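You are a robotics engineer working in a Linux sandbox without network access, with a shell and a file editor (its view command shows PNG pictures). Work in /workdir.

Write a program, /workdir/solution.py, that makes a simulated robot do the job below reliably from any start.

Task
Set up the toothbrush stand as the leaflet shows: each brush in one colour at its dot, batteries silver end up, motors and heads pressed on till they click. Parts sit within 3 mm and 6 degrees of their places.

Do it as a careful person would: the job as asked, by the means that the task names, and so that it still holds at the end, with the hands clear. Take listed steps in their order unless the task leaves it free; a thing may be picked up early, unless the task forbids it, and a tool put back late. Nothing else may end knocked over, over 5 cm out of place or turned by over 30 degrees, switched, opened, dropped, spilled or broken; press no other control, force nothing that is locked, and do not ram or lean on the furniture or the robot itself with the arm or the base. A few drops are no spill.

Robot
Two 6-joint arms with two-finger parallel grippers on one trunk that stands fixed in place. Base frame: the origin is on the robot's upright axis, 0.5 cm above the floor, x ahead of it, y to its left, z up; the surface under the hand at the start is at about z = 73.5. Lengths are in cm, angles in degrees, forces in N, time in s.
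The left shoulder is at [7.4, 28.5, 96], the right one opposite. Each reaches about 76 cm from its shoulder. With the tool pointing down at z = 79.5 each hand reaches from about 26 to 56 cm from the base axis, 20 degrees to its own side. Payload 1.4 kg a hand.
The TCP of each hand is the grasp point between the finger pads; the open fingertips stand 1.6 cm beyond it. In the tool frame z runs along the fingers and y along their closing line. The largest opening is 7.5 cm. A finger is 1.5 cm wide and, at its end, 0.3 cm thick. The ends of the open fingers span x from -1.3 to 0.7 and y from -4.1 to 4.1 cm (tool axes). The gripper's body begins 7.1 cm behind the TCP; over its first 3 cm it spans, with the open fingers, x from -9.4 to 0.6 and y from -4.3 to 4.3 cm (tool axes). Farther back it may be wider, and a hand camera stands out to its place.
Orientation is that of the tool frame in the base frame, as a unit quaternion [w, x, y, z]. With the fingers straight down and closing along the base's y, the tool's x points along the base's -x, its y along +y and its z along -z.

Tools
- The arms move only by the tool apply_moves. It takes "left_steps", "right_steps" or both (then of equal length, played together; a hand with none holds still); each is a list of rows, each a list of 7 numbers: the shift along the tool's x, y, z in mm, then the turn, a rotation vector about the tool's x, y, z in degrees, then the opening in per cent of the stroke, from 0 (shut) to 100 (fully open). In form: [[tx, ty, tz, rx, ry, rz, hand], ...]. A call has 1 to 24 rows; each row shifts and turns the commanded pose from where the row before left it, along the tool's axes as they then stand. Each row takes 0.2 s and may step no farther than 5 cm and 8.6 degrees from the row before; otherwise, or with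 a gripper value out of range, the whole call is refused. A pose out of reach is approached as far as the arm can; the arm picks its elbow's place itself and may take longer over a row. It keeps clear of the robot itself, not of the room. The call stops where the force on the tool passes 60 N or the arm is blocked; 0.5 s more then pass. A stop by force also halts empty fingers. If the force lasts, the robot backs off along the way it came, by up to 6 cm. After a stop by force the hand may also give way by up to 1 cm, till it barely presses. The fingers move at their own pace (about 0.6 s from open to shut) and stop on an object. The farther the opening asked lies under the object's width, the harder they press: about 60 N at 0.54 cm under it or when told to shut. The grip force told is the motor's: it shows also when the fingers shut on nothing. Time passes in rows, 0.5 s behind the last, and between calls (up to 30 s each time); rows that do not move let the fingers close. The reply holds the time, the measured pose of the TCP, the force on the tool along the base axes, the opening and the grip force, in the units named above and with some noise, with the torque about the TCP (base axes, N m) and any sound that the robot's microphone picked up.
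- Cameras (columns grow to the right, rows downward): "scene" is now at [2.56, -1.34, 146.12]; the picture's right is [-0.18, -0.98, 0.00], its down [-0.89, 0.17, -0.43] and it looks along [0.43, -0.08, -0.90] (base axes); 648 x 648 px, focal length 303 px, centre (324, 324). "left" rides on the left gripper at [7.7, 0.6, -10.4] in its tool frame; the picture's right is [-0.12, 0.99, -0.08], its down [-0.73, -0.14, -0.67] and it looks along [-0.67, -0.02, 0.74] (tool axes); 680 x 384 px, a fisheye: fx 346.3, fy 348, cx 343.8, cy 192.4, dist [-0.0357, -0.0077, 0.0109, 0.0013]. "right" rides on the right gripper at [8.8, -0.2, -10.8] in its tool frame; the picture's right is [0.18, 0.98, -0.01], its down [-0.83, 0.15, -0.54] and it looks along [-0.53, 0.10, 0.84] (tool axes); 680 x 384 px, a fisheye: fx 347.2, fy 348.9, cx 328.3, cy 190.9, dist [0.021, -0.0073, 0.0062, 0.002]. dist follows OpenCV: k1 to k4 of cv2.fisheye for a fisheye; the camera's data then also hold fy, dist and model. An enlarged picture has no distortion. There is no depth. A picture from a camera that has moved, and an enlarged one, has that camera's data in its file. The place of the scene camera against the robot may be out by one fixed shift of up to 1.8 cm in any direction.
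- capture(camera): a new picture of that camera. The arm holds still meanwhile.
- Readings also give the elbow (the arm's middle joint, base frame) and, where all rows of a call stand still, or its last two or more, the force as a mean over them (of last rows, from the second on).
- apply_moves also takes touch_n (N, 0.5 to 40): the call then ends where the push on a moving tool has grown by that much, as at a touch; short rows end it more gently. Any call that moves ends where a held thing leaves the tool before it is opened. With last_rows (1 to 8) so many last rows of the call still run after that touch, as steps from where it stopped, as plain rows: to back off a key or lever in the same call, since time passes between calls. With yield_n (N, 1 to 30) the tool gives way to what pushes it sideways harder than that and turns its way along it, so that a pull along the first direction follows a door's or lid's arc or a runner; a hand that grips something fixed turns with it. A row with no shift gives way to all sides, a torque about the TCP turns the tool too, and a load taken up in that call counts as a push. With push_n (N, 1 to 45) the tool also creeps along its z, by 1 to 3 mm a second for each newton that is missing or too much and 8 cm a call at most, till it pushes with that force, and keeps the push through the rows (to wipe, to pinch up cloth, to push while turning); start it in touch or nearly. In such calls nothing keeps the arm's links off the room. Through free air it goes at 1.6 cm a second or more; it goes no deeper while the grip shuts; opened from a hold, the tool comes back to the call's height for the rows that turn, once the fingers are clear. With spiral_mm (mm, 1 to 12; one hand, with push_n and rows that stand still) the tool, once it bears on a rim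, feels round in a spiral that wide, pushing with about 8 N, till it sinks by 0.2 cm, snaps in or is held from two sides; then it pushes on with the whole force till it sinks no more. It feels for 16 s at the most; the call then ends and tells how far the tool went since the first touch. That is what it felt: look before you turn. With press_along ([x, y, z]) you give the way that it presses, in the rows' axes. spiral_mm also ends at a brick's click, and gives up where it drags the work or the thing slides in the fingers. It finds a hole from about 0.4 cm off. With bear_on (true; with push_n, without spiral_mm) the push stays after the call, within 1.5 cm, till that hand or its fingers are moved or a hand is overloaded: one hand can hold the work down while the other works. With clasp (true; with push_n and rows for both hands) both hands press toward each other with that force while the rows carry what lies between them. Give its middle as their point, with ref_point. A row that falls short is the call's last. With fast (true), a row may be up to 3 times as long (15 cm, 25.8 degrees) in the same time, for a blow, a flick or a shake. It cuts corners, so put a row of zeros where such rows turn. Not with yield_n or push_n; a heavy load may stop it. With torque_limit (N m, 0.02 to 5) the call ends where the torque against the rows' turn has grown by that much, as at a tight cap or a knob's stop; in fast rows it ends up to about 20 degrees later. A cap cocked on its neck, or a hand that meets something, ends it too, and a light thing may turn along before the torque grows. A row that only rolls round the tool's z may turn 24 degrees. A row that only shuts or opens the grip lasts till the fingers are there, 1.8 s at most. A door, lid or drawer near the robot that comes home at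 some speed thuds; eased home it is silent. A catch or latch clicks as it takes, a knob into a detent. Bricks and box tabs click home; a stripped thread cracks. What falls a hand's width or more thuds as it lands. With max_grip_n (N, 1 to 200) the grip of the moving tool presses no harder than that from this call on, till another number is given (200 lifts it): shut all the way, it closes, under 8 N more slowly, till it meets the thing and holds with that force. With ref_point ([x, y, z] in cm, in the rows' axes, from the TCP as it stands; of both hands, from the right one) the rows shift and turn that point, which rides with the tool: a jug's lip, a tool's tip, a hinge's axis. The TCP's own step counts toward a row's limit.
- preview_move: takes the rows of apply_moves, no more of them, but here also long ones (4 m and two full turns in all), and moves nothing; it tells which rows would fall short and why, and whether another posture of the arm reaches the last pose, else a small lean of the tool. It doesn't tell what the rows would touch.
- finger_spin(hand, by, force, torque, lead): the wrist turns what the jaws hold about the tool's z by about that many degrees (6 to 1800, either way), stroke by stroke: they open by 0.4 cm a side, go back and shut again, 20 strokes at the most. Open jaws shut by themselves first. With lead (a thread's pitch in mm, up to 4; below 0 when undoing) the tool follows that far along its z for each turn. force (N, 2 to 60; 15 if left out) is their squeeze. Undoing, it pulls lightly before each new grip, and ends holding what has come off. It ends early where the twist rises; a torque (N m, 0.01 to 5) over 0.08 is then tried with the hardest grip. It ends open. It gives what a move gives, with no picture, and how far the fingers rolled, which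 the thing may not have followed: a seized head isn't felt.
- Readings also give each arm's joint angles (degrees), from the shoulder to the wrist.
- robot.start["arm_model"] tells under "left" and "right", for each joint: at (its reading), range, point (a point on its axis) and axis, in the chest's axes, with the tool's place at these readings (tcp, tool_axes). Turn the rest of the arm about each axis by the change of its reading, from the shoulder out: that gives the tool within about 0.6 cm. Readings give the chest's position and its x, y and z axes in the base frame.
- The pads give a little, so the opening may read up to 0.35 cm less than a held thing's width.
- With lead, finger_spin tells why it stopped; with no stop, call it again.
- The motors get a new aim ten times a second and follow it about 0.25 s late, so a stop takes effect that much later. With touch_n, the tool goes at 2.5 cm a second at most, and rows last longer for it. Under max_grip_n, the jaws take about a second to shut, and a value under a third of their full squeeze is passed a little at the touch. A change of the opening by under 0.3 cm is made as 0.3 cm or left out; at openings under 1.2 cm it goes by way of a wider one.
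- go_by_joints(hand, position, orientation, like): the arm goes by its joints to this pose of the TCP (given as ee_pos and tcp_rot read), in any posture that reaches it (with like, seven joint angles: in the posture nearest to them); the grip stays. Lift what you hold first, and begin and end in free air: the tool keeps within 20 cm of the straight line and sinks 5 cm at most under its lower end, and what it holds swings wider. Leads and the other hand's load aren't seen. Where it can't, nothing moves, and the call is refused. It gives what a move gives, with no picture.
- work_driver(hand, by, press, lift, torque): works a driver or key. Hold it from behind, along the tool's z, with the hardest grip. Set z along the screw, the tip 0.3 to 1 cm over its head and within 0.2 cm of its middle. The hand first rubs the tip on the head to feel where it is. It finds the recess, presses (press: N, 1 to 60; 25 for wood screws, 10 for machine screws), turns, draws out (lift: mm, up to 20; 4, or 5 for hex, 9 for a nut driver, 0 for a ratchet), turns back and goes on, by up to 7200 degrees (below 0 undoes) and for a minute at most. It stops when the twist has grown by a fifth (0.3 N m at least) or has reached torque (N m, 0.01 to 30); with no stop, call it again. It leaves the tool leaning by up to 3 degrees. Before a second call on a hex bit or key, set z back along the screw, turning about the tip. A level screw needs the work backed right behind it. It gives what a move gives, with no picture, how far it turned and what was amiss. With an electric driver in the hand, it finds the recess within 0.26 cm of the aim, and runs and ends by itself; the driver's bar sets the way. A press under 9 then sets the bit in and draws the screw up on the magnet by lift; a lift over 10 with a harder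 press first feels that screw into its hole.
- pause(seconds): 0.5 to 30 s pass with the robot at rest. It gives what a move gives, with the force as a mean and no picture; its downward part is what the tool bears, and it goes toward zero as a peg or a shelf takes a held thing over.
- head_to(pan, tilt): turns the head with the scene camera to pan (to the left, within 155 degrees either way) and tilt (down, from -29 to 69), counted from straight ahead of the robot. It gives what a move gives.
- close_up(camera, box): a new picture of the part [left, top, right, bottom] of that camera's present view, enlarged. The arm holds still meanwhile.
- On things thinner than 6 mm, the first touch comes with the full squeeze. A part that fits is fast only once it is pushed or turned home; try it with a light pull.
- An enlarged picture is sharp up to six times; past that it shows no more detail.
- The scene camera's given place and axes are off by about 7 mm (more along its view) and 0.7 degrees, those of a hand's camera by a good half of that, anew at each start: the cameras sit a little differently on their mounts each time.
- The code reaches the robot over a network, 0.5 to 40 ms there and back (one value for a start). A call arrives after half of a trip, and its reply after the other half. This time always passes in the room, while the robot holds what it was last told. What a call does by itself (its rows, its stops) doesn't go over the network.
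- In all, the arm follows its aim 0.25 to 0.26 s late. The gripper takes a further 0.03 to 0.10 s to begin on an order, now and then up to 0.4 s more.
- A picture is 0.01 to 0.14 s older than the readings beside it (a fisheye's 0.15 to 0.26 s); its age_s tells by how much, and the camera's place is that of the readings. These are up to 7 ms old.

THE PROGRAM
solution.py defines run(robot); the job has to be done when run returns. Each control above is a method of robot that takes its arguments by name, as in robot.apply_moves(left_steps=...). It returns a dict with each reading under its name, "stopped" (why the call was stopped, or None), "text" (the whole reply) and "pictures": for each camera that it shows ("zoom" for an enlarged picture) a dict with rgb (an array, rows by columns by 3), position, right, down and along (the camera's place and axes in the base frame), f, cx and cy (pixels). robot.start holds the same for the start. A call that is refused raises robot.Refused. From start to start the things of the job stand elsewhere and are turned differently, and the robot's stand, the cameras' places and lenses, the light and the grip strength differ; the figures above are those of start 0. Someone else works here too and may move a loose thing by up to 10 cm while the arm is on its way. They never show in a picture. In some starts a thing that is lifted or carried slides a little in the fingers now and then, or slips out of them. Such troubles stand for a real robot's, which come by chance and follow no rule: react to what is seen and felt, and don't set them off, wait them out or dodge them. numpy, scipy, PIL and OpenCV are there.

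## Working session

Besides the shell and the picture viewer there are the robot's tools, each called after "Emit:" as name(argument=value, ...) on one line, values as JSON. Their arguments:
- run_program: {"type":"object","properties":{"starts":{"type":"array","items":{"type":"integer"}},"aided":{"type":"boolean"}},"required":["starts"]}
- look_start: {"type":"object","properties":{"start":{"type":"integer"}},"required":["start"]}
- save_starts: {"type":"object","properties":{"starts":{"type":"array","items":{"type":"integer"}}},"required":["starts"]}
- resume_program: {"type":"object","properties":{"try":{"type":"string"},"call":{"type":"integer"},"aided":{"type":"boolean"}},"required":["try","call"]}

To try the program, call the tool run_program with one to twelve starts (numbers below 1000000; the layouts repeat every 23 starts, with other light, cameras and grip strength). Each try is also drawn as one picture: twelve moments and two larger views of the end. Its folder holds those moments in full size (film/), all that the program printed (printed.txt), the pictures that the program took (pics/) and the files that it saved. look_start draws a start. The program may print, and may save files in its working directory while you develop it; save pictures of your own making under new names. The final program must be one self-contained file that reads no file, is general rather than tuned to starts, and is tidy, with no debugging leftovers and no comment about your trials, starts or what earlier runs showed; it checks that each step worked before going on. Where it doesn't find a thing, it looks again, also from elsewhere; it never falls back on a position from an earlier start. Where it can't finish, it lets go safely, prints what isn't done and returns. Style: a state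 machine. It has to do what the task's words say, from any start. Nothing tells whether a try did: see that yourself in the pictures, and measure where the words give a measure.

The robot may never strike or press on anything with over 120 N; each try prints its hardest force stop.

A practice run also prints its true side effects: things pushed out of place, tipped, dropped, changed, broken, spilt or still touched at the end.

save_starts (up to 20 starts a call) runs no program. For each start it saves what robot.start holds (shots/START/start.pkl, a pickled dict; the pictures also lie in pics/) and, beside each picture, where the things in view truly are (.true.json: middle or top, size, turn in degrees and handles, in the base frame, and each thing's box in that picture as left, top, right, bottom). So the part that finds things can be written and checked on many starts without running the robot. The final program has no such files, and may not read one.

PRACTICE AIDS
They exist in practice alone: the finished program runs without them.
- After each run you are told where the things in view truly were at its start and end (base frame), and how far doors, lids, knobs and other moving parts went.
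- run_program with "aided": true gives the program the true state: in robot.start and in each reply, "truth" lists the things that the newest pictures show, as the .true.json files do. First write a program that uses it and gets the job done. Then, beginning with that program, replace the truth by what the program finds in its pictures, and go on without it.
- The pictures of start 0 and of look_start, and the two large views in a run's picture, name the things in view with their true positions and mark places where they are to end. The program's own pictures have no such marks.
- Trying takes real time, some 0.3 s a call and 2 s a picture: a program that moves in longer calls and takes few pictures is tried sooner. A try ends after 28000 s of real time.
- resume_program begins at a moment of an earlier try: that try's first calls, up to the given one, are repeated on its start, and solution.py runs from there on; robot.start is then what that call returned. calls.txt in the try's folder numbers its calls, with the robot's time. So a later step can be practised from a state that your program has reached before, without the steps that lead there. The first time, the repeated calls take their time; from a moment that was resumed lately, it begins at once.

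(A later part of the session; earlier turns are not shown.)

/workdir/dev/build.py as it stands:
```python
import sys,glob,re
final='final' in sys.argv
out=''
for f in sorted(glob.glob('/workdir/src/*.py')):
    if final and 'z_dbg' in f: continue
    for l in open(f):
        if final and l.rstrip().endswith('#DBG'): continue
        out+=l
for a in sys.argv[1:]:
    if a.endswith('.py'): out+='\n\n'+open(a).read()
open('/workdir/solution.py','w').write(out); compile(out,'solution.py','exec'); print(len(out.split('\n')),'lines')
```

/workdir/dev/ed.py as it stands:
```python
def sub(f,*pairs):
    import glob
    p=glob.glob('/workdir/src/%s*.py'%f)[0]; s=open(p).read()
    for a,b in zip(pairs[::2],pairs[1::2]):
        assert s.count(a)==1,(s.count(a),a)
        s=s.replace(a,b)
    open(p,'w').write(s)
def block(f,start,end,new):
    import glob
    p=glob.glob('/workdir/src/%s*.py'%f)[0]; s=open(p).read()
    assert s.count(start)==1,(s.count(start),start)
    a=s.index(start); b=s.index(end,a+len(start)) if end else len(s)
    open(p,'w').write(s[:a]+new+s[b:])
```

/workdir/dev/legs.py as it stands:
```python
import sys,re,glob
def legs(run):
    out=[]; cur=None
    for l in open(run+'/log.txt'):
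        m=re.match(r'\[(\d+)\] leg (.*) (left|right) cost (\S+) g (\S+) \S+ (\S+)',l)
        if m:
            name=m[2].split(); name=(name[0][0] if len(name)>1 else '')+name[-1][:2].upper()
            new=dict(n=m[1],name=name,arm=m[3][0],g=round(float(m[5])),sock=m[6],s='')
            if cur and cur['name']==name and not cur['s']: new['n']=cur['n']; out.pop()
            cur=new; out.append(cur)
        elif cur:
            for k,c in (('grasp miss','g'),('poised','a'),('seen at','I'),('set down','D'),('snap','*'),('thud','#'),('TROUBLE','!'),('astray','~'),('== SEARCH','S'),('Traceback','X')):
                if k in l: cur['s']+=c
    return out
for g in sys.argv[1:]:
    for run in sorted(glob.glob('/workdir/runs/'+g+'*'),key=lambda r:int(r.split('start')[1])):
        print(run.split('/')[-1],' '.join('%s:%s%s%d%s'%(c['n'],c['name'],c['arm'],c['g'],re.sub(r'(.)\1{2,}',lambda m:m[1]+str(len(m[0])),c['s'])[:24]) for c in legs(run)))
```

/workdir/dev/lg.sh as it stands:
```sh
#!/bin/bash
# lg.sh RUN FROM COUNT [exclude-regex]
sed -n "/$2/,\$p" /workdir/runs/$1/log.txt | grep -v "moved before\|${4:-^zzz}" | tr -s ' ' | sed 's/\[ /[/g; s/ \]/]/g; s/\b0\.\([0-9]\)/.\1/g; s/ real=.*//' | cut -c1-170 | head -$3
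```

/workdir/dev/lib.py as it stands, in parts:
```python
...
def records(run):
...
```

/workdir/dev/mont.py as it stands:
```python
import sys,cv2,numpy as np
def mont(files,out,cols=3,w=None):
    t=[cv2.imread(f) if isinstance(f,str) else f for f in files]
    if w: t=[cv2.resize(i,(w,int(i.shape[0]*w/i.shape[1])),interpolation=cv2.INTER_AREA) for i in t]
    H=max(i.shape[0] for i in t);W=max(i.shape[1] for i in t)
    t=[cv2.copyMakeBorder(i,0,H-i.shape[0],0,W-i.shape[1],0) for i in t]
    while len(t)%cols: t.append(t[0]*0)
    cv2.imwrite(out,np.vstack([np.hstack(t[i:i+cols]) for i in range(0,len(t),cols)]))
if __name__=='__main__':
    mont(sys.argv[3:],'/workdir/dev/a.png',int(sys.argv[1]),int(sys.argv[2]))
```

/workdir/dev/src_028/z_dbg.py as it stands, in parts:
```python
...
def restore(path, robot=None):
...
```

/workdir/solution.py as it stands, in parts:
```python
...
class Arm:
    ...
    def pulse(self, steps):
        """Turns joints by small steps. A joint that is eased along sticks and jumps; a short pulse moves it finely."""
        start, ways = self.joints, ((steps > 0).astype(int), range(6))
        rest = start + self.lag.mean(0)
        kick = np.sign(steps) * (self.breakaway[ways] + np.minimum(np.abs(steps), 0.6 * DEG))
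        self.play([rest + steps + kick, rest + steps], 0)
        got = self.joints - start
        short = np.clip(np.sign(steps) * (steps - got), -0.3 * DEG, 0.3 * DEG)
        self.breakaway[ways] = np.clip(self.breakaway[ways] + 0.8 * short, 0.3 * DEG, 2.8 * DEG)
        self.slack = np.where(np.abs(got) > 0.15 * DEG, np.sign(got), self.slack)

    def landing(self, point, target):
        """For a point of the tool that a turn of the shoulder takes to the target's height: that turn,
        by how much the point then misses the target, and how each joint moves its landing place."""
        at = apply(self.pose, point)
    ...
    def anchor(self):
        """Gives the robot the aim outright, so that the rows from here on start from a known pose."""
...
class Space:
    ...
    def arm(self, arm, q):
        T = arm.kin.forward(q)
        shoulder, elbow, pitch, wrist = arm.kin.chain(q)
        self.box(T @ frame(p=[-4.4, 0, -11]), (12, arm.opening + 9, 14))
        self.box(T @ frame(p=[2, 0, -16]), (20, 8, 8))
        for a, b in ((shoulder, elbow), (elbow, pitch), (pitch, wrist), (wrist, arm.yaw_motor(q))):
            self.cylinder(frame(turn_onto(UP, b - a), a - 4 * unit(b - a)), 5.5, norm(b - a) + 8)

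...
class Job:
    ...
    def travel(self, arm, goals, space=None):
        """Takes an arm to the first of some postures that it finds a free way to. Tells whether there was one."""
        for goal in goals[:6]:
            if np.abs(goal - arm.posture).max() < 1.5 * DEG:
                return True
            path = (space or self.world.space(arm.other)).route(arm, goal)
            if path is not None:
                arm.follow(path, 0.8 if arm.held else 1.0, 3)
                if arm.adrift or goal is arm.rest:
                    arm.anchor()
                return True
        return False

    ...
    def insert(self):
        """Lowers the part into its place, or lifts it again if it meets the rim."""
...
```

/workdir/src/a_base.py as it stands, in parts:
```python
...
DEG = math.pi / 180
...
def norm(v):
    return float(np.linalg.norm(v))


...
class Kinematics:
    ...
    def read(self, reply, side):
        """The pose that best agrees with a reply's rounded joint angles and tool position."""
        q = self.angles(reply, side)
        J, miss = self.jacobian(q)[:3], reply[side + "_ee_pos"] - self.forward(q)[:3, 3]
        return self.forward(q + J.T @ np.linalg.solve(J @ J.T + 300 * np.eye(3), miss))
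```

```bash
cd /workdir && cat > dev/t73.py <<'E'
exec(open('/workdir/dev/lib.py').read())
for run in sorted(glob.glob('/workdir/runs/'+sys.argv[1])):
    L=[e for e in records(run) if e['r']]; last={}; since={'left':0,'right':0}; out=[]
    for e in L:
        r=e['r']
        if e['name']=='apply_moves':
            for s in since: since[s]+=s+'_steps' in e['k']
        if e['name']=='go_by_joints':
            s=e['k']['hand']; d=np.array(r[s+'_ee_pos'])-last[s+'_ee_pos']; dq=np.array(r[s+'_joint angles'])-last[s+'_joint angles']
            out.append('%d%s(%d):%.2f/%.1f/%.1fs'%(e['n'],s[0],since[s],norm(d),np.abs(dq).max(),r['time_s']-last['time_s'])); since[s]=0
        if 'left_ee_pos' in r: last=r
    print(run[-12:],' '.join(out))
E
python3 dev/t73.py '029*'
cat > dev/t74.py <<'E'
exec(open('/workdir/dev/lib.py').read())
run=glob.glob('/workdir/runs/'+sys.argv[1])[0]; s=sys.argv[2]
for f in sorted(glob.glob(run+'/ck/ck_*.pkl'),key=lambda f:int(f.split('_')[-1][:-4])):
    j=restore(f)
    if j.state.name=='CHOOSE':
        a=j.arms[s=='right']; print(f.split('_')[-1],np.round(a.lag.mean(0)/DEG,2),np.round(np.diff(a.lag,axis=0)[0]/DEG/2,2))
E
python3 dev/t74.py 029_start51 left
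```

```text
/029_start29 2l(1):0.02/0.3/0.7s 4r(1):0.05/0.2/0.8s 52l(16):0.05/0.1/0.8s 64r(18):0.07/0.2/0.8s 110r(2):0.01/0.3/0.8s 152r(2):0.06/0.2/0.7s 200l(84):0.05/0.2/0.7s 236l(2):0.14/0.4/0.8s 271l(2):0.04/0.2/0.7s 313r(66):0.17/0.3/0.7s 339r(2):0.03/0.1/0.7s 390r(4):0.12/0.3/0.7s 416r(2):0.01/0.0/0.7s 466r(2):0.00/0.0/0.7s 493l(119):0.15/0.3/0.7s 543l(2):0.01/0.1/0.7s 598l(2):0.13/0.2/0.7s 653l(2):0.06/0.2/0.7s 702l(2):0.00/0.1/0.7s 745r(164):0.09/0.1/0.7s 747l(3):0.04/0.2/0.7s 772r(18):0.03/0.0/0.7s 806l(20):0.03/0.1/0.7s 822l(2):0.05/0.2/0.7s 824r(3):0.01/0.0/0.8s
/029_start31 2l(1):0.06/0.3/0.7s 4r(1):0.03/0.1/0.7s 51l(15):0.00/0.0/0.7s 61r(16):0.03/0.1/0.7s 104r(2):0.07/0.2/0.7s 162r(2):0.01/0.1/0.7s 198l(84):0.09/0.2/0.7s 246l(2):0.05/0.1/0.7s 292l(2):0.02/0.1/0.7s 335r(86):0.07/0.2/0.8s 364r(4):0.17/0.3/0.8s 434r(2):0.00/0.0/0.8s 460r(2):0.02/0.1/0.8s 507r(2):0.04/0.1/0.7s 512l(116):0.29/0.5/0.7s 546r(2):0.01/0.1/0.7s 572l(40):0.14/0.4/0.8s 617l(2):0.05/0.3/0.7s 674l(2):0.02/0.1/0.8s 727l(2):0.02/0.1/0.7s 732r(106):0.32/0.8/0.8s 735r(2):0.04/0.0/0.8s 802l(2):0.01/0.1/0.8s 852l(2):0.04/0.1/0.7s 898r(107):0.16/0.3/0.8s 914l(3):0.02/0.0/0.7s 916r(2):0.07/0.2/0.7s
/029_start32 2l(1):0.09/0.5/0.7s 4r(1):0.04/0.2/0.8s 52l(16):0.08/0.5/0.8s 61r(15):0.17/0.5/0.8s 102r(2):0.18/0.4/0.7s 143r(2):0.03/0.1/0.8s 184l(71):0.07/0.2/0.8s 235l(2):0.01/0.1/0.7s 278l(2):0.01/0.1/0.8s 319r(80):0.24/0.5/0.7s 345r(3):0.00/0.0/0.8s 372r(2):0.06/0.2/0.7s 415r(2):0.01/0.0/0.7s 447r(2):0.00/0.0/0.7s 490r(2):0.07/0.1/0.8s 515r(2):0.04/0.1/0.7s 543r(2):0.04/0.2/0.8s 592l(177):0.09/0.2/0.8s 652l(2):0.03/0.1/0.7s 703l(2):0.05/0.2/0.7s 756l(2):0.06/0.1/0.7s 780l(2):0.09/0.1/0.8s 821l(4):0.04/0.1/0.7s 848r(163):0.01/0.1/0.8s 887l(23):0.05/0.1/0.8s 903l(2):0.00/0.0/0.7s 905r(3):0.05/0.1/0.8s
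/029_start35 2l(1):0.01/0.3/0.7s 4r(1):0.07/0.3/0.8s 54l(18):0.08/0.1/0.7s 63r(15):0.04/0.0/0.7s 104l(25):0.08/0.3/0.7s 150r(29):0.12/0.4/0.7s 208r(2):0.02/0.1/0.7s 241r(2):0.00/0.0/0.7s 290r(2):0.13/0.2/0.7s 334r(2):0.01/0.1/0.8s 374r(2):0.00/0.0/0.8s 408l(168):0.02/0.0/0.7s 414r(5):0.00/0.0/0.7s 424r(7):0.03/0.1/0.8s 451r(2):0.03/0.1/0.8s 505r(2):0.06/0.1/0.7s 532l(72):0.02/0.1/0.7s 560r(21):0.05/0.1/0.7s 611r(2):0.00/0.1/0.7s 802l(145):0.06/0.1/0.8s 830r(26):0.12/0.6/0.7s 882l(37):0.18/0.5/0.8s 947r(46):0.03/0.1/0.7s 975l(21):0.03/0.1/0.8s 1046r(50):0.07/0.2/0.7s 1086l(23):0.12/0.2/0.7s 1103l(2):0.14/0.2/0.7s 1105r(4):0.00/0.0/0.7s
/029_start43 2l(1):0.07/0.2/0.7s 4r(1):0.00/0.1/0.7s 51l(15):0.09/0.3/0.7s 61r(16):0.01/0.0/0.8s 122r(2):0.00/0.0/0.8s 158r(2):0.05/0.2/0.7s 162l(59):0.12/0.1/1.0s 165l(2):0.22/2.4/0.8s 199l(18):0.10/0.2/0.7s 258l(2):0.11/0.2/0.7s 303l(2):0.24/0.4/0.7s 336r(84):0.05/0.1/0.7s 367l(23):0.00/0.0/0.7s 394l(2):0.09/0.1/0.8s 437r(47):0.02/0.1/0.7s 462l(17):0.08/0.2/0.8s 488l(2):0.03/0.0/0.8s 532r(47):0.11/0.4/0.8s 558r(2):0.06/0.2/0.8s 606l(50):0.05/0.2/0.7s 648l(2):0.08/0.2/0.8s 698l(2):0.02/0.1/0.8s 752r(95):0.01/0.1/0.8s 756l(3):0.03/0.1/0.7s 781r(17):0.15/0.4/0.7s 822l(26):0.10/0.3/0.8s 841l(2):0.09/1.4/0.8s 844r(16):0.00/0.0/0.8s 871r(13):0.00/0.0/0.8s 887l(3):0.13/0.3/0.7s 889r(2):0.01/0.0/0.8s
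/029_start47 2l(1):0.07/0.2/0.7s 4r(1):0.02/0.0/0.7s 51l(15):0.04/0.1/0.7s 61r(16):0.01/0.0/0.7s 107l(29):0.08/0.2/0.7s 146r(26):0.01/0.0/0.7s 189r(2):0.03/0.2/0.7s 230r(2):0.00/0.0/0.7s 273r(2):0.02/0.1/0.7s 305r(2):0.02/0.1/0.8s 339r(2):0.00/0.0/0.7s 380r(2):0.02/0.0/0.7s 406r(2):0.05/0.1/0.8s 480r(2):0.11/0.2/0.7s 510r(2):0.09/0.3/0.7s 537l(248):0.61/1.7/0.8s 577l(2):0.07/0.2/0.7s 633l(2):0.01/0.0/0.7s 693l(2):0.04/0.2/0.7s 739l(2):0.02/0.1/0.7s 793l(3):0.04/0.2/0.8s 853r(198):0.10/0.3/0.8s 869l(3):0.02/0.1/0.8s 892r(18):0.09/0.3/0.7s 908l(2):0.01/0.0/0.7s 910r(2):0.08/0.2/0.7s
/029_start51 2l(1):0.01/0.1/0.7s 4r(1):0.04/0.1/0.7s 50l(14):0.00/0.0/0.8s 61r(17):0.07/0.2/0.8s 105r(2):0.00/0.0/0.8s 142r(2):0.10/0.2/0.8s 180r(2):0.09/0.2/0.8s 221r(2):0.00/0.0/0.8s 257r(2):0.05/0.1/0.7s 296r(2):0.09/0.1/0.7s 337l(167):0.11/0.1/0.8s 366r(2):0.04/0.1/0.7s 414r(2):0.08/0.4/0.7s 444r(2):0.02/0.1/0.7s 488r(2):0.11/0.3/0.7s 514r(2):0.00/0.0/0.7s 559l(142):0.18/0.3/0.8s 589r(22):0.06/0.1/0.8s 633l(29):0.13/0.3/0.7s 686l(2):0.02/0.1/0.8s 741l(2):0.01/0.1/0.7s 785r(99):0.09/0.1/0.7s 844l(41):0.00/0.0/0.7s 860r(3):0.04/0.1/0.7s 880l(14):0.00/0.0/0.7s 896l(2):0.00/0.1/0.8s 898r(2):0.01/0.1/0.8s
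/029_start69 2l(1):0.00/0.1/0.8s 4r(1):0.00/0.0/0.7s 52l(16):0.05/0.2/0.7s 62r(16):0.00/0.1/0.7s 103r(2):0.01/0.0/0.8s 150l(54):0.09/0.3/0.7s 188l(2):0.02/0.1/0.8s 220l(2):0.00/0.0/0.7s 258l(2):0.02/0.1/0.7s 262r(62):0.14/0.3/0.7s 265r(2):0.00/0.0/0.7s 307r(26):0.02/0.1/0.8s 333r(2):0.00/0.0/0.8s 402r(2):0.00/0.0/0.7s 432r(2):0.00/0.0/0.7s 481r(2):0.00/0.0/0.7s 505r(2):0.00/0.0/0.7s 553l(162):0.13/0.2/0.7s 610l(2):0.00/0.0/0.7s 663l(2):0.01/0.1/0.7s 710l(2):0.01/0.1/0.7s 745l(2):0.02/0.1/0.7s 748r(127):0.04/0.1/0.8s
61.pkl [-0.    0.21 -0.04 -0.11 -0.06 -0.13] [0.32 0.99 0.91 0.79 0.79 0.81]
103.pkl [-0.02 -0.02 -0.27  0.15 -0.01 -0.07] [0.34 1.2  0.89 0.74 0.74 0.75]
140.pkl [ 0.06 -0.37  0.06 -0.06  0.05 -0.04] [0.28 1.19 1.   0.87 0.73 0.77]
178.pkl [ 0.03 -0.39 -0.01 -0.02  0.05 -0.05] [0.3  1.31 0.94 0.73 0.71 0.79]
219.pkl [ 0.02 -0.3   0.02 -0.06 -0.08 -0.08] [0.28 1.4  1.07 0.98 0.72 0.76]
255.pkl [-0.03 -0.27 -0.19  0.06 -0.17 -0.12] [0.33 1.37 0.92 0.94 0.78 0.76]
294.pkl [-0.11 -0.3  -0.07  0.06 -0.28 -0.23] [0.25 1.32 0.98 0.92 0.67 0.66]
337.pkl [-0.11 -0.44  0.13 -0.08 -0.28 -0.23] [0.25 1.18 1.19 1.05 0.67 0.66]
364.pkl [-0.11 -0.35 -0.05 -0.01 -0.21 -0.13] [0.25 1.36 1.03 1.05 0.74 0.66]
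412.pkl [-0.14 -0.23  0.03 -0.15 -0.11 -0.13] [0.28 1.4  0.83 0.82 0.65 0.65]
442.pkl [-0.08 -0.23  0.02 -0.16 -0.08 -0.19] [0.34 1.65 0.82 0.75 0.62 0.61]
446.pkl [-0.09 -0.2   0.03 -0.19 -0.12 -0.14] [0.34 1.62 0.83 0.78 0.65 0.66]
486.pkl [-0.05 -0.1  -0.16 -0.1  -0.14 -0.21] [0.31 1.51 0.86 0.81 0.68 0.73]
512.pkl [-0.08 -0.15 -0.14 -0.16 -0.2  -0.24] [0.28 1.44 0.74 0.85 0.69 0.7 ]
557.pkl [-0.11 -0.06 -0.27 -0.02 -0.2  -0.22] [0.31 1.37 0.97 0.94 0.69 0.69]
562.pkl [-0.17  0.02 -0.15 -0.17 -0.2  -0.29] [0.25 1.29 1.09 0.79 0.69 0.63]
587.pkl [-0.17 -0.14 -0.11 -0.18 -0.09 -0.29] [0.24 1.14 1.13 0.8  0.8  0.63]
631.pkl [ 0.03 -0.05 -0.13 -0.11  0.07 -0.15] [0.22 1.19 0.92 0.76 0.77 0.68]
635.pkl [-0.01  0.02 -0.13 -0.07  0.06 -0.18] [0.18 1.12 0.92 0.73 0.76 0.65]
684.pkl [-0.01  0.05 -0.21 -0.06  0.06 -0.18] [0.18 1.15 0.85 0.72 0.76 0.65]
688.pkl [-0.01  0.15 -0.19 -0.06  0.05 -0.14] [0.18 1.04 0.86 0.71 0.77 0.6 ]
739.pkl [-0.02  0.22 -0.15 -0.16  0.12 -0.19] [0.17 0.97 0.9  0.81 0.84 0.65]
783.pkl [-0.05  0.23 -0.25 -0.01  0.12 -0.06] [0.2  0.98 0.77 0.69 0.85 0.62]
841.pkl [-0.05 -0.16 -0.24  0.    0.15 -0.12] [0.2  1.19 0.89 0.74 0.82 0.67]
858.pkl [-0.02 -0.18 -0.12 -0.09  0.11 -0.09] [0.23 0.98 1.01 0.78 0.78 0.7 ]
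878.pkl [-0.03 -0.11 -0.24  0.08  0.15 -0.08] [0.23 1.04 1.1  0.79 0.74 0.76]
```

```bash
cd /workdir && cat > dev/p17.py <<'E'
import sys; sys.path.insert(0,'/workdir/dev')
from ed import *
sub('d_','''        self.slack = np.where(np.abs(got) > 0.15 * DEG, np.sign(got), self.slack)

    def landing''','''        self.slack = np.where(np.abs(got) > 0.15 * DEG, np.sign(got), self.slack)
        if not steps[2] and 0.25 * DEG < abs(got[2]):       # the elbow has crept, so its aim is off centre
            self.lag[:, 2] -= np.sign(got[2]) * 0.25 * DEG

    def landing''')
sub('k_','''                if arm.adrift or goal is arm.rest:
                    arm.anchor()
''','''                arm.anchor()
''')
E
python3 dev/p17.py && python3 dev/build.py && grep -c DBG solution.py
```

```text
2895 lines
55
```

Emit:
run_program(starts=[322,391,161,28,58,66,54,74], aided=true)

```text
start 322: the program ran to its end; ended at 1395 s after 1019 calls; force stops 0; side effects: none; picture: runs/031_start322/film.png
truly, at the start (base frame, cm): toothbrush stand middle [33.8, -5.4, 75.6], turned -109.0 degrees; blue brush handle middle [47.5, 28.9, 77.1], turned 120.0 degrees; battery middle [38.3, -50.2, 76.0], turned -131.0 degrees; red brush handle middle [52.0, 5.9, 77.1], turned 112.0 degrees; green brush handle middle [41.7, -16.5, 77.1], turned -5.0 degrees; battery middle [47.4, -22.7, 76.0], turned 65.0 degrees; yellow rinsing beaker middle [43.5, -8.9, 77.8], turned -58.0 degrees; teal toothpaste tube middle [17.2, -40.7, 79.3], turned 78.0 degrees; blue brush motor middle [38.6, 14.8, 74.9], turned -135.0 degrees; blue brush head middle [46.2, -37.3, 77.5], turned -124.0 degrees; red brush motor middle [49.2, 15.0, 74.9], turned 119.0 degrees;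 red brush head middle [44.5, -41.7, 77.5], turned -100.0 degrees; green brush motor middle [54.8, 34.0, 74.9], turned -144.0 degrees; green brush head middle [40.9, -43.4, 77.5], turned -117.0 degrees; spares holder middle [42.3, -39.0, 74.6], turned -120.0 degrees
truly, at the end (base frame, cm): toothbrush stand middle [33.8, -5.4, 75.6], turned -109.0 degrees; blue brush handle middle [35.5, -1.3, 78.7], turned 71.0 degrees; battery middle [31.9, -12.0, 81.0], turned -74.0 degrees; red brush handle middle [33.7, -6.6, 78.7], turned 109.0 degrees; battery middle [35.4, -1.3, 81.0], turned -2.0 degrees; green brush handle middle [31.9, -12.0, 78.7], turned 58.0 degrees; yellow rinsing beaker middle [37.6, 5.1, 79.4], turned -65.0 degrees; teal toothpaste tube middle [17.5, -40.6, 79.3], turned 67.0 degrees; blue brush motor middle [35.5, -1.3, 84.9], turned 33.0 degrees; blue brush head middle [35.3, -1.2, 90.0], turned -108.0 degrees; red brush motor middle [33.7, -6.6, 84.9], turned 22.0 degrees; red brush head middle [33.6, -6.6, 90.0], turned -109.0 degrees; green brush motor middle [31.9, -12.0, 84.9], turned 21.0 degrees; green brush head middle [31.7, -11.9, 90.0], turned -109.0 degrees; spares holder middle [42.3, -39.0, 74.6], turned -120.0 degrees
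grasp: the arm fell short
grasp: the arm fell short
grasp: the arm fell short
grasp: the arm fell short
grasp: the arm fell short
grasp: the fingers didn't get the tube
grasp: the arm fell short
grasp: the arm fell short
grasp: the arm fell short
grasp: the arm fell short
grasp: the arm fell short
grasp: the arm fell short
grasp: the arm fell short
grasp: the arm fell short
grasp: the arm fell short
grasp: the arm fell short
grasp: the arm fell short
grasp: the arm fell short
grasp: the arm fell short
grasp: the arm fell short
Not done: tube

start 391: the program ran to its end; ended at 1506 s after 1064 calls; force stops 0; side effects: none; picture: runs/031_start391/film.png
truly, at the start (base frame, cm): toothbrush stand middle [33.8, -5.4, 75.6], turned -109.0 degrees; blue brush handle middle [47.5, 28.9, 77.1], turned 120.0 degrees; battery middle [38.3, -50.2, 76.0], turned -131.0 degrees; red brush handle middle [52.0, 5.9, 77.1], turned 112.0 degrees; battery middle [18.4, -17.0, 76.0], turned 155.0 degrees; green brush handle middle [41.7, -16.5, 77.1], turned -5.0 degrees; battery middle [47.4, -22.7, 76.0], turned 65.0 degrees; yellow rinsing beaker middle [43.5, -8.9, 77.8], turned -58.0 degrees; teal toothpaste tube middle [17.2, -40.7, 79.3], turned 78.0 degrees; blue brush motor middle [38.6, 14.8, 74.9], turned -135.0 degrees; blue brush head middle [46.2, -37.3, 77.5], turned -124.0 degrees; red brush motor middle [49.2, 15.0, 74.9], turned 119.0 degrees; red brush head middle [44.5, -41.7, 77.5], turned -100.0 degrees; green brush motor middle [54.8, 34.0, 74.9], turned -144.0 degrees; green brush head middle [40.9, -43.4, 77.5], turned -117.0 degrees; spares holder middle [42.3, -39.0, 74.6], turned -120.0 degrees
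truly, at the end (base frame, cm): toothbrush stand middle [33.8, -5.4, 75.6], turned -109.0 degrees; blue brush handle middle [35.5, -1.3, 78.7], turned 71.0 degrees; battery middle [31.9, -12.0, 81.0], turned -77.0 degrees; red brush handle middle [33.7, -6.6, 78.7], turned 111.0 degrees; battery middle [35.4, -1.3, 81.0], turned -6.0 degrees; green brush handle middle [31.9, -12.0, 78.7], turned 57.0 degrees; yellow rinsing beaker middle [37.6, 5.0, 79.4], turned -67.0 degrees; teal toothpaste tube middle [17.4, -40.3, 79.3], turned 79.0 degrees; blue brush motor middle [35.5, -1.3, 84.9], turned 40.0 degrees; blue brush head middle [35.3, -1.2, 90.0], turned -109.0 degrees; red brush motor middle [33.7, -6.6, 84.9], turned 20.0 degrees; red brush head middle [33.5, -6.6, 90.0], turned -110.0 degrees; green brush motor middle [31.9, -12.0, 84.9], turned 14.0 degrees; green brush head middle [31.7, -12.0, 90.0], turned -108.0 degrees; spares holder middle [42.3, -39.0, 74.6], turned -120.0 degrees
grasp: the arm fell short
grasp: the arm fell short
grasp: the arm fell short
grasp: the arm fell short
grasp: the arm fell short
grasp: the arm fell short
grasp: the arm fell short
grasp: the arm fell short
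grasp: the arm fell short
grasp: the arm fell short
grasp: the arm fell short
grasp: the arm fell short
grasp: the arm fell short
grasp: the arm fell short
grasp: the arm fell short
grasp: the arm fell short
grasp: the arm fell short
grasp: the arm fell short
grasp: the arm fell short
grasp: the arm fell short
grasp: the arm fell short
grasp: the arm fell short
grasp: the arm fell short
recover: stopped (right hand): the arm was blocked (hand on the robot's body); the commanded pose is now the measured one
grasp: the arm fell short
grasp: the arm fell short
grasp: the arm fell short
grasp: the arm fell short
Not done: tube

start 161: the program ran to its end; ended at 1288 s after 926 calls; force stops 1, the hardest at 60 N; side effects: none; picture: runs/031_start161/film.png
truly, at the start (base frame, cm): toothbrush stand middle [34.9, -6.0, 75.6], turned -118.0 degrees; blue brush handle middle [47.5, 28.9, 77.1], turned 120.0 degrees; battery middle [38.3, -50.2, 76.0], turned -131.0 degrees; red brush handle middle [42.7, -8.7, 77.1], turned 112.0 degrees; battery middle [18.4, -17.0, 76.0], turned 155.0 degrees; green brush handle middle [52.9, 5.7, 77.1], turned -2.0 degrees; battery middle [47.4, -22.7, 76.0], turned 65.0 degrees; yellow rinsing beaker middle [24.4, -41.6, 76.2], turned -97.0 degrees; teal toothpaste tube middle [43.9, -16.6, 79.3], turned 63.0 degrees; blue brush motor middle [38.6, 14.8, 74.9], turned -135.0 degrees; blue brush head middle [46.2, -37.3, 77.5], turned -124.0 degrees; red brush motor middle [49.2, 15.0, 74.9], turned 119.0 degrees; red brush head middle [44.5, -41.7, 77.5], turned -100.0 degrees; green brush motor middle [54.8, 34.0, 74.9], turned -144.0 degrees; green brush head middle [40.9, -43.4, 77.5], turned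 -117.0 degrees; spares holder middle [42.3, -39.0, 74.6], turned -120.0 degrees
truly, at the end (base frame, cm): toothbrush stand middle [34.9, -6.0, 75.6], turned -118.0 degrees; blue brush handle middle [37.2, -2.2, 78.7], turned 69.0 degrees; battery middle [31.8, -12.2, 81.0], turned -81.0 degrees; red brush handle middle [34.5, -7.1, 78.7], turned 93.0 degrees; battery middle [37.1, -2.2, 81.0], turned -14.0 degrees; green brush handle middle [31.8, -12.2, 78.7], turned -42.0 degrees; yellow rinsing beaker middle [40.4, 3.7, 79.4], turned -55.0 degrees; teal toothpaste tube middle [29.3, -16.9, 80.9], turned 59.0 degrees; blue brush motor middle [37.2, -2.2, 84.9], turned -37.0 degrees; blue brush head middle [37.0, -2.1, 90.0], turned -118.0 degrees; red brush motor middle [34.5, -7.1, 84.9], turned 37.0 degrees; red brush head middle [34.3, -7.0, 90.0], turned -120.0 degrees; green brush motor middle [31.8, -12.2, 84.9], turned 30.0 degrees; green brush head middle [31.6, -12.1, 90.0], turned -119.0 degrees; spares holder middle [42.3, -39.0, 74.6], turned -120.0 degrees
grasp: the arm fell short
grasp: the arm fell short
grasp: the arm fell short
press: stopped in row 3 (right hand): the force on the tool passed its limit at 60 N (the readings are from after the stop); the commanded pose is now the measured one
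check: the tube isn't home yet
check: the tube isn't home yet
The stand is set up.

start 28: the program ran to its end; ended at 1406 s after 1005 calls; force stops 0; side effects: none; picture: runs/031_start28/film.png
truly, at the start (base frame, cm): toothbrush stand middle [37.4, 15.4, 76.7], turned -79.0 degrees; blue brush handle middle [45.6, 31.4, 78.1], turned 75.0 degrees; battery middle [62.9, 4.5, 77.0], turned 29.0 degrees; red brush handle middle [42.8, 46.2, 78.1], turned 12.0 degrees; battery middle [55.0, -1.2, 77.0], turned -133.0 degrees; green brush handle middle [28.1, 43.5, 78.1], turned 129.0 degrees; battery middle [43.4, -5.6, 77.0], turned -119.0 degrees; yellow rinsing beaker middle [53.2, 11.5, 78.7], turned -47.0 degrees; teal toothpaste tube middle [76.7, -14.9, 80.1], turned -72.0 degrees; blue brush motor middle [39.5, 39.3, 76.0], turned -21.0 degrees; blue brush head middle [66.4, -11.1, 78.4], turned -61.0 degrees; red brush motor middle [58.9, 34.1, 76.0], turned 104.0 degrees; red brush head middle [62.0, -10.7, 78.4], turned -50.0 degrees; green brush motor middle [33.9, 50.4, 76.0], turned -36.0 degrees; green brush head middle [60.7, -3.8, 78.4], turned -63.0 degrees
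truly, at the end (base frame, cm): toothbrush stand middle [37.4, 15.4, 76.7], turned -79.0 degrees; blue brush handle middle [36.8, 19.6, 79.5], turned 55.0 degrees; battery middle [38.8, 9.1, 81.7], turned -8.0 degrees; red brush handle middle [37.9, 14.4, 79.5], turned 3.0 degrees; green brush handle middle [38.8, 9.1, 79.5], turned 127.0 degrees; battery middle [36.8, 19.6, 81.7], turned -113.0 degrees; yellow rinsing beaker middle [35.7, 25.7, 80.2], turned 55.0 degrees; teal toothpaste tube middle [39.7, 4.3, 81.6], turned -76.0 degrees; blue brush motor middle [36.8, 19.6, 85.3], turned 149.0 degrees; blue brush head middle [36.7, 19.6, 90.2], turned -80.0 degrees; red brush motor middle [37.9, 14.4, 85.3], turned 44.0 degrees; red brush head middle [37.7, 14.3, 90.1], turned -79.0 degrees; green brush motor middle [38.8, 9.1, 85.3], turned 149.0 degrees; green brush head middle [38.7, 9.1, 90.1], turned -80.0 degrees
The stand is set up.

start 58: the program ran to its end; ended at 1444 s after 1017 calls; force stops 0; side effects: none; picture: runs/031_start58/film.png
truly, at the start (base frame, cm): toothbrush stand middle [35.5, 21.0, 75.1], turned -67.0 degrees; blue brush handle middle [68.9, 45.2, 76.6], turned 147.0 degrees; battery middle [37.6, -11.0, 75.5], turned -124.0 degrees; red brush handle middle [23.0, 40.4, 76.6], turned 55.0 degrees; battery middle [51.1, 23.6, 75.5], turned -15.0 degrees; green brush handle middle [32.8, -25.6, 76.6], turned -138.0 degrees; battery middle [51.9, 4.7, 75.5], turned 112.0 degrees; yellow rinsing beaker middle [30.4, 48.5, 77.3], turned -9.0 degrees; teal toothpaste tube middle [56.1, 43.5, 78.7], turned 2.0 degrees; blue brush motor middle [53.6, 10.9, 76.6], turned -47.0 degrees; blue brush head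 middle [55.1, -2.8, 77.0], turned -79.0 degrees; red brush motor middle [22.6, 53.5, 74.4], turned -125.0 degrees; red brush head middle [58.1, -11.1, 77.0], turned -49.0 degrees; green brush motor middle [43.0, 44.9, 74.4], turned -30.0 degrees; green brush head middle [55.3, -6.2, 77.0], turned -72.0 degrees; spares holder middle [54.8, -9.2, 74.1], turned -68.0 degrees
truly, at the end (base frame, cm): toothbrush stand middle [35.6, 20.8, 75.1], turned -67.0 degrees; blue brush handle middle [34.1, 25.0, 78.1], turned 125.0 degrees; battery middle [36.2, 19.8, 80.4], turned -131.0 degrees; red brush handle middle [36.2, 19.9, 78.1], turned 94.0 degrees; battery middle [34.1, 25.0, 80.4], turned -11.0 degrees; green brush handle middle [38.5, 14.7, 78.1], turned -135.0 degrees; battery middle [38.5, 14.7, 80.4], turned 114.0 degrees; yellow rinsing beaker middle [31.5, 31.0, 78.8], turned 123.0 degrees; teal toothpaste tube middle [40.4, 9.8, 80.3], turned -66.0 degrees; blue brush motor middle [34.1, 25.0, 84.2], turned -24.0 degrees; blue brush head middle [34.0, 24.9, 89.3], turned -66.0 degrees; red brush motor middle [36.2, 19.9, 84.2], turned -69.0 degrees; red brush head middle [36.1, 19.8, 89.3], turned -67.0 degrees; green brush motor middle [38.5, 14.7, 84.2], turned 160.0 degrees; green brush head middle [38.4, 14.6, 89.3], turned -67.0 degrees; bathroom door lever middle [18.7, -62.8, 101.1], turned to -0.0 degrees (shut 0.0, open 40.0)
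truly, parts that move: bathroom door lever turns from 0 (shut) to 40 (open) degrees: -0 at the start, -0 to -0 on the way, -0 at the end
grasp: the fingers don't get around the blue handle
The stand is set up.

start 66: the program ran to its end; ended at 1603 s after 1140 calls; force stops 0; side effects: none; picture: runs/031_start66/film.png
truly, at the start (base frame, cm): toothbrush stand middle [37.9, -3.6, 75.6], turned 69.0 degrees; blue brush handle middle [72.6, 36.9, 77.0], turned -168.0 degrees; battery middle [24.5, -31.6, 76.0], turned 33.0 degrees; red brush handle middle [33.9, 35.9, 77.0], turned -52.0 degrees; battery middle [41.3, -27.8, 76.0], turned -56.0 degrees; green brush handle middle [55.2, 10.0, 77.0], turned 80.0 degrees; battery middle [40.2, -21.7, 76.0], turned -145.0 degrees; yellow rinsing beaker middle [22.6, -21.1, 77.7], turned -119.0 degrees; teal toothpaste tube middle [52.0, -12.0, 79.1], turned 155.0 degrees; blue brush motor middle [60.0, 18.6, 74.9], turned 33.0 degrees; blue brush head middle [54.9, -34.0, 77.4], turned -90.0 degrees; red brush motor middle [39.8, 17.9, 74.9], turned -88.0 degrees; red brush head middle [54.9, -38.2, 77.4], turned -90.0 degrees; green brush motor middle [42.1, 27.8, 74.9], turned 134.0 degrees; green brush head middle [55.0, -29.9, 77.4], turned -90.0 degrees; spares holder middle [52.3, -34.0, 74.7], turned -90.0 degrees
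truly, at the end (base frame, cm): toothbrush stand middle [38.0, -3.8, 75.6], turned 70.0 degrees; blue brush handle middle [36.3, -7.7, 78.5], turned 132.0 degrees; red brush handle middle [38.1, -2.8, 78.5], turned -132.0 degrees; battery middle [38.1, -2.8, 80.7], turned -57.0 degrees; green brush handle middle [39.9, 2.2, 78.5], turned 89.0 degrees; battery middle [36.2, -7.7, 80.7], turned -123.0 degrees; yellow rinsing beaker middle [34.1, -13.4, 79.2], turned 122.0 degrees; teal toothpaste tube middle [41.8, 6.9, 80.5], turned 69.0 degrees; blue brush motor middle [36.3, -7.7, 84.2], turned -24.0 degrees; blue brush head middle [36.4, -7.7, 89.0], turned 70.0 degrees; red brush motor middle [38.1, -2.8, 84.2], turned -53.0 degrees; red brush head middle [38.2, -2.8, 89.0], turned 70.0 degrees; green brush motor middle [39.9, 2.2, 84.2], turned 101.0 degrees; green brush head middle [40.1, 2.2, 89.0], turned 71.0 degrees; spares holder middle [52.3, -34.0, 74.7], turned -90.0 degrees
insert: the green motor doesn't go in
The stand is set up.

start 54: the program ran to its end; ended at 1408 s after 1041 calls; force stops 0; side effects: none; picture: runs/031_start54/film.png
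truly, at the start (base frame, cm): toothbrush stand middle [38.4, -2.0, 76.1], turned -90.0 degrees; blue brush handle middle [54.8, 11.2, 77.5], turned 77.0 degrees; battery middle [62.9, -10.0, 76.5], turned -19.0 degrees; red brush handle middle [40.0, 35.6, 77.5], turned 34.0 degrees; battery middle [50.3, -6.7, 76.5], turned 165.0 degrees; green brush handle middle [34.1, 24.8, 77.5], turned -114.0 degrees; battery middle [35.5, -22.6, 76.5], turned -86.0 degrees; yellow rinsing beaker middle [73.6, -31.6, 78.1], turned -157.0 degrees; teal toothpaste tube middle [57.4, -2.2, 79.6], turned 80.0 degrees; blue brush motor middle [50.0, 42.1, 75.3], turned -128.0 degrees; blue brush head middle [57.1, -26.7, 77.8], turned -98.0 degrees; red brush motor middle [47.8, 29.9, 75.3], turned 143.0 degrees; red brush head middle [60.1, -32.2, 77.8], turned -71.0 degrees; green brush motor middle [45.5, 18.2, 75.3], turned -119.0 degrees; green brush head middle [57.8, -23.7, 77.8], turned -95.0 degrees; spares holder middle [56.1, -27.3, 75.1], turned -86.0 degrees
truly, at the end (base frame, cm): toothbrush stand middle [38.6, -1.9, 76.1], turned -91.0 degrees; blue brush handle middle [38.9, 2.3, 79.0], turned 59.0 degrees; red brush handle middle [38.8, -3.1, 79.0], turned 24.0 degrees; green brush handle middle [38.7, -8.5, 79.0], turned -117.0 degrees; battery middle [38.9, 2.3, 81.2], turned -76.0 degrees; yellow rinsing beaker middle [39.1, 8.7, 79.7], turned 176.0 degrees; teal toothpaste tube middle [38.5, -13.5, 81.1], turned 91.0 degrees; blue brush motor middle [38.9, 2.3, 84.9], turned 33.0 degrees; blue brush head middle [38.7, 2.3, 89.8], turned -91.0 degrees; red brush motor middle [38.8, -3.1, 84.9], turned 13.0 degrees; red brush head middle [38.6, -3.1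, 89.8], turned -91.0 degrees; green brush motor middle [38.7, -8.5, 84.9], turned -50.0 degrees; green brush head middle [38.5, -8.5, 89.8], turned -91.0 degrees; spares holder middle [56.1, -27.3, 75.1], turned -86.0 degrees
The stand is set up.

start 74: the program ran to its end; ended at 1359 s after 951 calls; force stops 0; side effects: none; picture: runs/031_start74/film.png
truly, at the start (base frame, cm): toothbrush stand middle [37.4, 15.4, 76.7], turned -79.0 degrees; blue brush handle middle [45.6, 31.4, 78.1], turned 75.0 degrees; battery middle [62.9, 4.5, 77.0], turned 29.0 degrees; red brush handle middle [42.8, 46.2, 78.1], turned 12.0 degrees; battery middle [55.0, -1.2, 77.0], turned -133.0 degrees; green brush handle middle [28.1, 43.5, 78.1], turned 129.0 degrees; battery middle [43.4, -5.6, 77.0], turned -119.0 degrees; yellow rinsing beaker middle [53.2, 11.5, 78.7], turned -47.0 degrees; teal toothpaste tube middle [76.7, -14.9, 80.1], turned -72.0 degrees; blue brush motor middle [39.5, 39.3, 76.0], turned -21.0 degrees; blue brush head middle [66.4, -11.1, 78.4], turned -61.0 degrees; red brush motor middle [58.9, 34.1, 76.0], turned 104.0 degrees; red brush head middle [62.0, -10.7, 78.4], turned -50.0 degrees; green brush motor middle [33.9, 50.4, 76.0], turned -36.0 degrees; green brush head middle [60.7, -3.8, 78.4], turned -63.0 degrees
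truly, at the end (base frame, cm): toothbrush stand middle [37.1, 15.5, 76.7], turned -79.0 degrees; blue brush handle middle [36.5, 19.6, 79.5], turned 59.0 degrees; battery middle [38.5, 9.2, 81.7], turned 0.0 degrees; red brush handle middle [37.5, 14.4, 79.5], turned 3.0 degrees; green brush handle middle [38.5, 9.2, 79.5], turned 123.0 degrees; battery middle [36.5, 19.6, 81.7], turned -107.0 degrees; yellow rinsing beaker middle [35.4, 25.8, 80.2], turned 103.0 degrees; teal toothpaste tube middle [39.5, 4.2, 81.6], turned -81.0 degrees; blue brush motor middle [36.5, 19.6, 85.3], turned 148.0 degrees; blue brush head middle [36.4, 19.6, 90.2], turned -80.0 degrees; red brush motor middle [37.5, 14.4, 85.3], turned 41.0 degrees; red brush head middle [37.4, 14.4, 90.1], turned -80.0 degrees; green brush motor middle [38.5, 9.2, 85.3], turned 146.0 degrees; green brush head middle [38.4, 9.1, 90.2], turned -80.0 degrees
truly, parts that move: bathroom door lever turns from 0 (shut) to 40 (open) degrees: -0 at the start, -0 to -0 on the way, -0 at the end
check: the tube isn't home yet
check: the tube isn't home yet
The stand is set up.
```

```bash
cd /workdir && python3 dev/legs.py 031 | cut -c1-420; grep -n 'leg tube' runs/031_start322/log.txt | head -24 | cut -c1-120; N=$(grep 'leg tube' runs/031_start322/log.txt | head -1 | sed 's/\[\([0-9]*\)\].*/\1/'); dev/lg.sh 031_start322 "^\[$N\] leg tube" 40
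```

```text
031_start28 68:bHAl10ga3I 111:rHAl10ga4I 164:gHAl10gaaI 209:BAl15ga4I 267:BAl40gga4I 326:BAl35ga4I 383:bMOl55gD 412:bMOl10gaaI* 463:rMOl-40ggD 505:rMOl10ga3I* 566:gMOl55gD 596:gMOl10ggaaI* 649:bHEr45gD 696:bHEl15ga3I* 754:rHEr35gaaI* 814:gHEr35gaaI* 870:TUr70ga3I 926:BEl10gga4I
031_start54 67:bHAl15gaaI 109:rHAl10gaaI 150:gHAl15gaI 191:BAr35ggaaI 241:BAr35g3aaI 295:BAr30ga3I 350:bMOl-40gD 380:bMOl10gaI* 424:rMOl-40ggD 456:rMOl10ga4Ia3I* 533:gMOl80gD 562:gMOr-40gD 591:gMOr10ga3I* 645:bHEr20ga3I* 714:rHEr20ga3I* 776:gHEr20gaaI* 833:TUr45ggaI 877:BEr70g3a4Ia3Ia3I
031_start58 68:bHAl65 71:rHAl-5ga3I 117:gHAr30ga5I 181:bHAl65g4! 211:bHAl65ga3I 263:BAl10gaaI 310:BAl15gaaI 357:BAl15gaI 395:bMOl15gaaI* 438:rMOl-80gD 467:rMOl-40gD 503:rMOl10gaaI* 549:gMOl90gD 576:gMOl55gD 606:gMOl10gaaI* 652:bHEl35gaI* 705:rHEr30gD 739:rHEl10gaI* 784:gHEr35gga3I* 857:TUl20gD 886:TUl-10ga3I 935:BEl-5ga4I
031_start66 67:bHAl50gaaI 107:rHAl10gaaI 152:gHAl15gaaI 198:BAr10ga4I 250:BAr10ga3I 295:BAr10gaaI 335:bMOl100gD 364:bMOr-40gD 394:bMOr10ga3I* 446:rMOl80ggD 476:rMOr-40gD 504:rMOr10gaaI* 550:gMOl-40gD 581:gMOl10ga3Ia3IaaIaIaIaaIa3IaI! 783:gMOl9D 798:gMOl10gaI* 841:bHEr10ga3I* 902:rHEr10ggaaI* 955:gHEr15gaaI* 1006:TUr10gD 1038:TUl-15gaI 1078:BEr-10gaI
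031_start74 69:bHAl10gaaI 109:rHAl10gaaI 153:gHAl10ggaI 194:BAl30gaI 231:BAl25gaaI 272:BAl40gga3I 324:bMOl55gD 361:bMOl10gaaI* 407:rMOl-40gD 438:rMOl10gaaI* 480:gMOl55gD 508:gMOl10ga3I* 552:bHEr45gD 586:bHEl15g3aaI* 644:rHEr35ga4I* 724:gHEr35ggaaI* 780:TUr70gaaI! 833:TUl0g! 855:BEl10gga4I 906:TUr45g
031_start161 71:bHAl10gaaI 110:rHAr10ga3I 157:gHAl20gaaI 196:BAr10gaaI 238:BAr-50~! 248:BAr-50~! 256:BAr5gaaI 298:BAr-40~! 308:BAr-45gaaI 350:bMOr-40gD 381:bMOr5gaaI* 426:rMOl-40ggD 458:rMOl10gaaI* 506:gMOl-40gD 536:gMOl20gaaI* 584:bHEr10gaaI* 637:rHEr10gaaI*! 699:gHEr10ga3I* 757:TUr35gga3I! 812:TUr40g! 834:BEr70gaaI 878:TUr55gg
031_start322 68:bHAl10ggaaI 112:rHAl15gga5I 184:gHAr10ga4I 234:BAr10gaI 279:BAr10gaI 318:BAr-45ga3I 368:bMOl-40gD 396:bMOl10gaI* 437:rMOl-40gD 465:rMOl10ga3I* 521:gMOl-40ggD 563:gMOl15gaaI* 608:bHEr10ga3I* 666:rHEr10ga4I* 737:gHEr10gaaI* 790:TUr-35~! 802:TUr-35~! 810:BEr10ga3I 854:TUr-40~! 865:TUr-40~! 873:TUr-45~! 881:TUr-45g! 908:TUr-45~! 916:TUr-45~! 924:TUr-45~! 932:TUr-45~! 940:TUr-35~! 948:TUr-40~! 956:TUr-40~!
031_start391 71:bHAl10gaaI 110:rHAl15gaaI 154:gHAr10gaaI 194:BAr10ga3I 238:BAr10gga3I 287:BAr-45~! 297:BAr-50~! 305:BAr-50~! 313:BAr-50~! 321:BAr-50~! 329:BAr-50~! 337:BAr-50~! 345:BAr-50ggaI 381:bMOl-40gD 410:bMOl10gaaI* 462:rMOl-40gD 491:rMOl10ga3I* 551:gMOl-40ggD 592:gMOl15ga3I* 652:bHEr10ggaI* 706:rHEr10gaaI* 767:gHEr10ga5I* 846:TUr-35~! 863:TUr-35~! 871:BEr10gaaI 911:TUr-40~! 921:TUr-40~! 929:TUr-45~! 937:TUr-40
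916:[790] leg tube right cost 10.89 g -35.00 1.10 skew 0.00 4 [ 30.04 -17.13  75.11]
926:[802] leg tube right cost 12.84 g -35.00 1.10 skew 0.00 4 [ 30.04 -17.13  75.11]
999:[854] leg tube right cost 16.00 g -40.00 0.70 skew 0.00 4 [ 30.04 -17.13  75.11]
1010:[865] leg tube right cost 17.89 g -40.00 0.30 skew 0.00 4 [ 30.04 -17.13  75.11]
1019:[873] leg tube right cost 19.36 g -45.00 0.70 skew 0.00 4 [ 30.04 -17.13  75.11]
1031:[881] leg tube right cost 21.82 g -45.00 0.70 skew 0.00 4 [ 30.04 -17.13  75.11]
1048:[908] leg tube right cost 22.84 g -45.00 0.70 skew 0.00 4 [ 30.04 -17.13  75.11]
1060:[916] leg tube right cost 24.45 g -45.00 0.70 skew 0.00 4 [ 30.04 -17.13  75.11]
1072:[924] leg tube right cost 27.24 g -45.00 0.70 skew 0.00 4 [ 30.04 -17.13  75.11]
1083:[932] leg tube right cost 29.91 g -45.00 0.70 skew 0.00 4 [ 30.04 -17.13  75.11]
1092:[940] leg tube right cost 31.79 g -35.00 0.30 skew 0.00 4 [ 30.04 -17.13  75.11]
1102:[948] leg tube right cost 33.31 g -40.00 0.30 skew 0.00 4 [ 30.04 -17.13  75.11]
1111:[956] leg tube right cost 35.11 g -40.00 0.30 skew 0.00 4 [ 30.04 -17.13  75.11]
1121:[964] leg tube right cost 36.72 g -40.00 0.30 skew 0.00 4 [ 30.04 -17.13  75.11]
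1131:[972] leg tube right cost 38.68 g -40.00 0.30 skew 0.00 4 [ 30.04 -17.13  75.11]
1141:[980] leg tube right cost 40.00 g -45.00 0.70 skew 0.00 4 [ 30.04 -17.13  75.11]
1152:[988] leg tube right cost 41.06 g -45.00 0.30 skew 0.00 4 [ 30.04 -17.13  75.11]
1162:[994] leg tube right cost 43.36 g -45.00 0.30 skew 0.00 4 [ 30.04 -17.13  75.11]
1172:[1000] leg tube right cost 44.71 g -45.00 0.30 skew 0.00 4 [ 30.04 -17.13  75.11]
1181:[1008] leg tube right cost 46.48 g -45.00 0.30 skew 0.00 4 [ 30.04 -17.13  75.11]
[790] leg tube right cost 10.89 g -35.00 1.10 skew .00 4 [30.04 -17.13 75.11]
[790] == APPROACH tube t=1075
[795] loose tube .92 .94 [.04 .31 .18 -.06 -.1 2.81]
[795] == GRASP tube t=1086
[798] REPLY None ["right hand out of reach, approached as far as the arm can: row 1 (row 1: the arm would meet the robot's body; short by .4 cm and 1.0 degrees)"]
[798] astray [0. -.19 -.26 .15 -.1 -.18] [0. 0. 0. 0. 0. 0.] [-.4 1.4 -2.]
[798] TROUBLE the arm fell short
[798] == RECOVER tube t=1091
[802] == CHOOSE tube t=1096
[802] leg tube right cost 12.84 g -35.00 1.10 skew .00 4 [30.04 -17.13 75.11]
[802] == APPROACH tube t=1096
[805] loose tube .88 .94 [.05 .01 .07 .01 -.05 .11]
[805] == GRASP tube t=1099
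[806] REPLY None ["right hand out of reach, approached as far as the arm can: row 8 (row 8: the arm would meet the robot's body; short by .5 cm and .0 degrees)"]
[806] astray [-.87 1.81 2.55 -4.11 1.06 -1.27] [0. 0. 0. 0. 0. 0.] [.3 -.2 2.3]
[806] TROUBLE the arm fell short
[806] == RECOVER tube t=1102
[810] == CHOOSE tube t=1107
[810] leg beaker right cost 1.14 g 10.00 .30 skew .00 3 [37.45 5.08 75.11]
[810] == APPROACH beaker t=1107
[813] loose beaker .98 .89 [.13 .07 .17 .67 -.94 -.02]
[813] == GRASP beaker t=1113
[815] poise 1 [3, 4] [-.04 -.03] 1.14 fold 71.36
[816] dipped [.02 -.03 .15] 1.48 [1.38 -.01 -0.]
[817] loose beaker .97 .84 [-.17 -.25 .03 -.14 .16 -1.78]
[817] grasp miss [.28 -0. .07] gap 7.50
[818] poise 1 [3, 4] [-.08 .01] .16 fold 71.33
[819] creep 6.24 [-.11 -.01 .03 -.06 -.09 0.] [.01 -.02 -.12 -.17 -0. -.06]
[820] creep 0 [.05 .08 -.11 .1 .08 .01] [-.04 -.1 -.01 -.27 -.08 -.07]
[820] closed 5.58 5.64 22.90
[821] == CARRY beaker t=1124
[824] stand right 714 951 [.12 .15 -0. .05 -.01 .27] 
[827] stand left 693 868 [0. -.28 .14 .11 .16 .16] 
[827] watch 2 1.00 .86 32.00
[828] stand right 875 1108 [-.11 -.06 -.12 -.04 -.1 -.01] 
[829] stand left 946 1191 [-.03 .01 -.1 -.02 .1 .01] 
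[829] held beaker [.69 .66] [-.15 .02 .14 -.11 -.09 .01]
[829] == ALIGN beaker t=1133
[831] dipped [.25 .16 -.05] -2.14 [-.65 -.02 0.]
[832] poise 1 [3, 4] [.04 -0.] .56 fold 48.28
```

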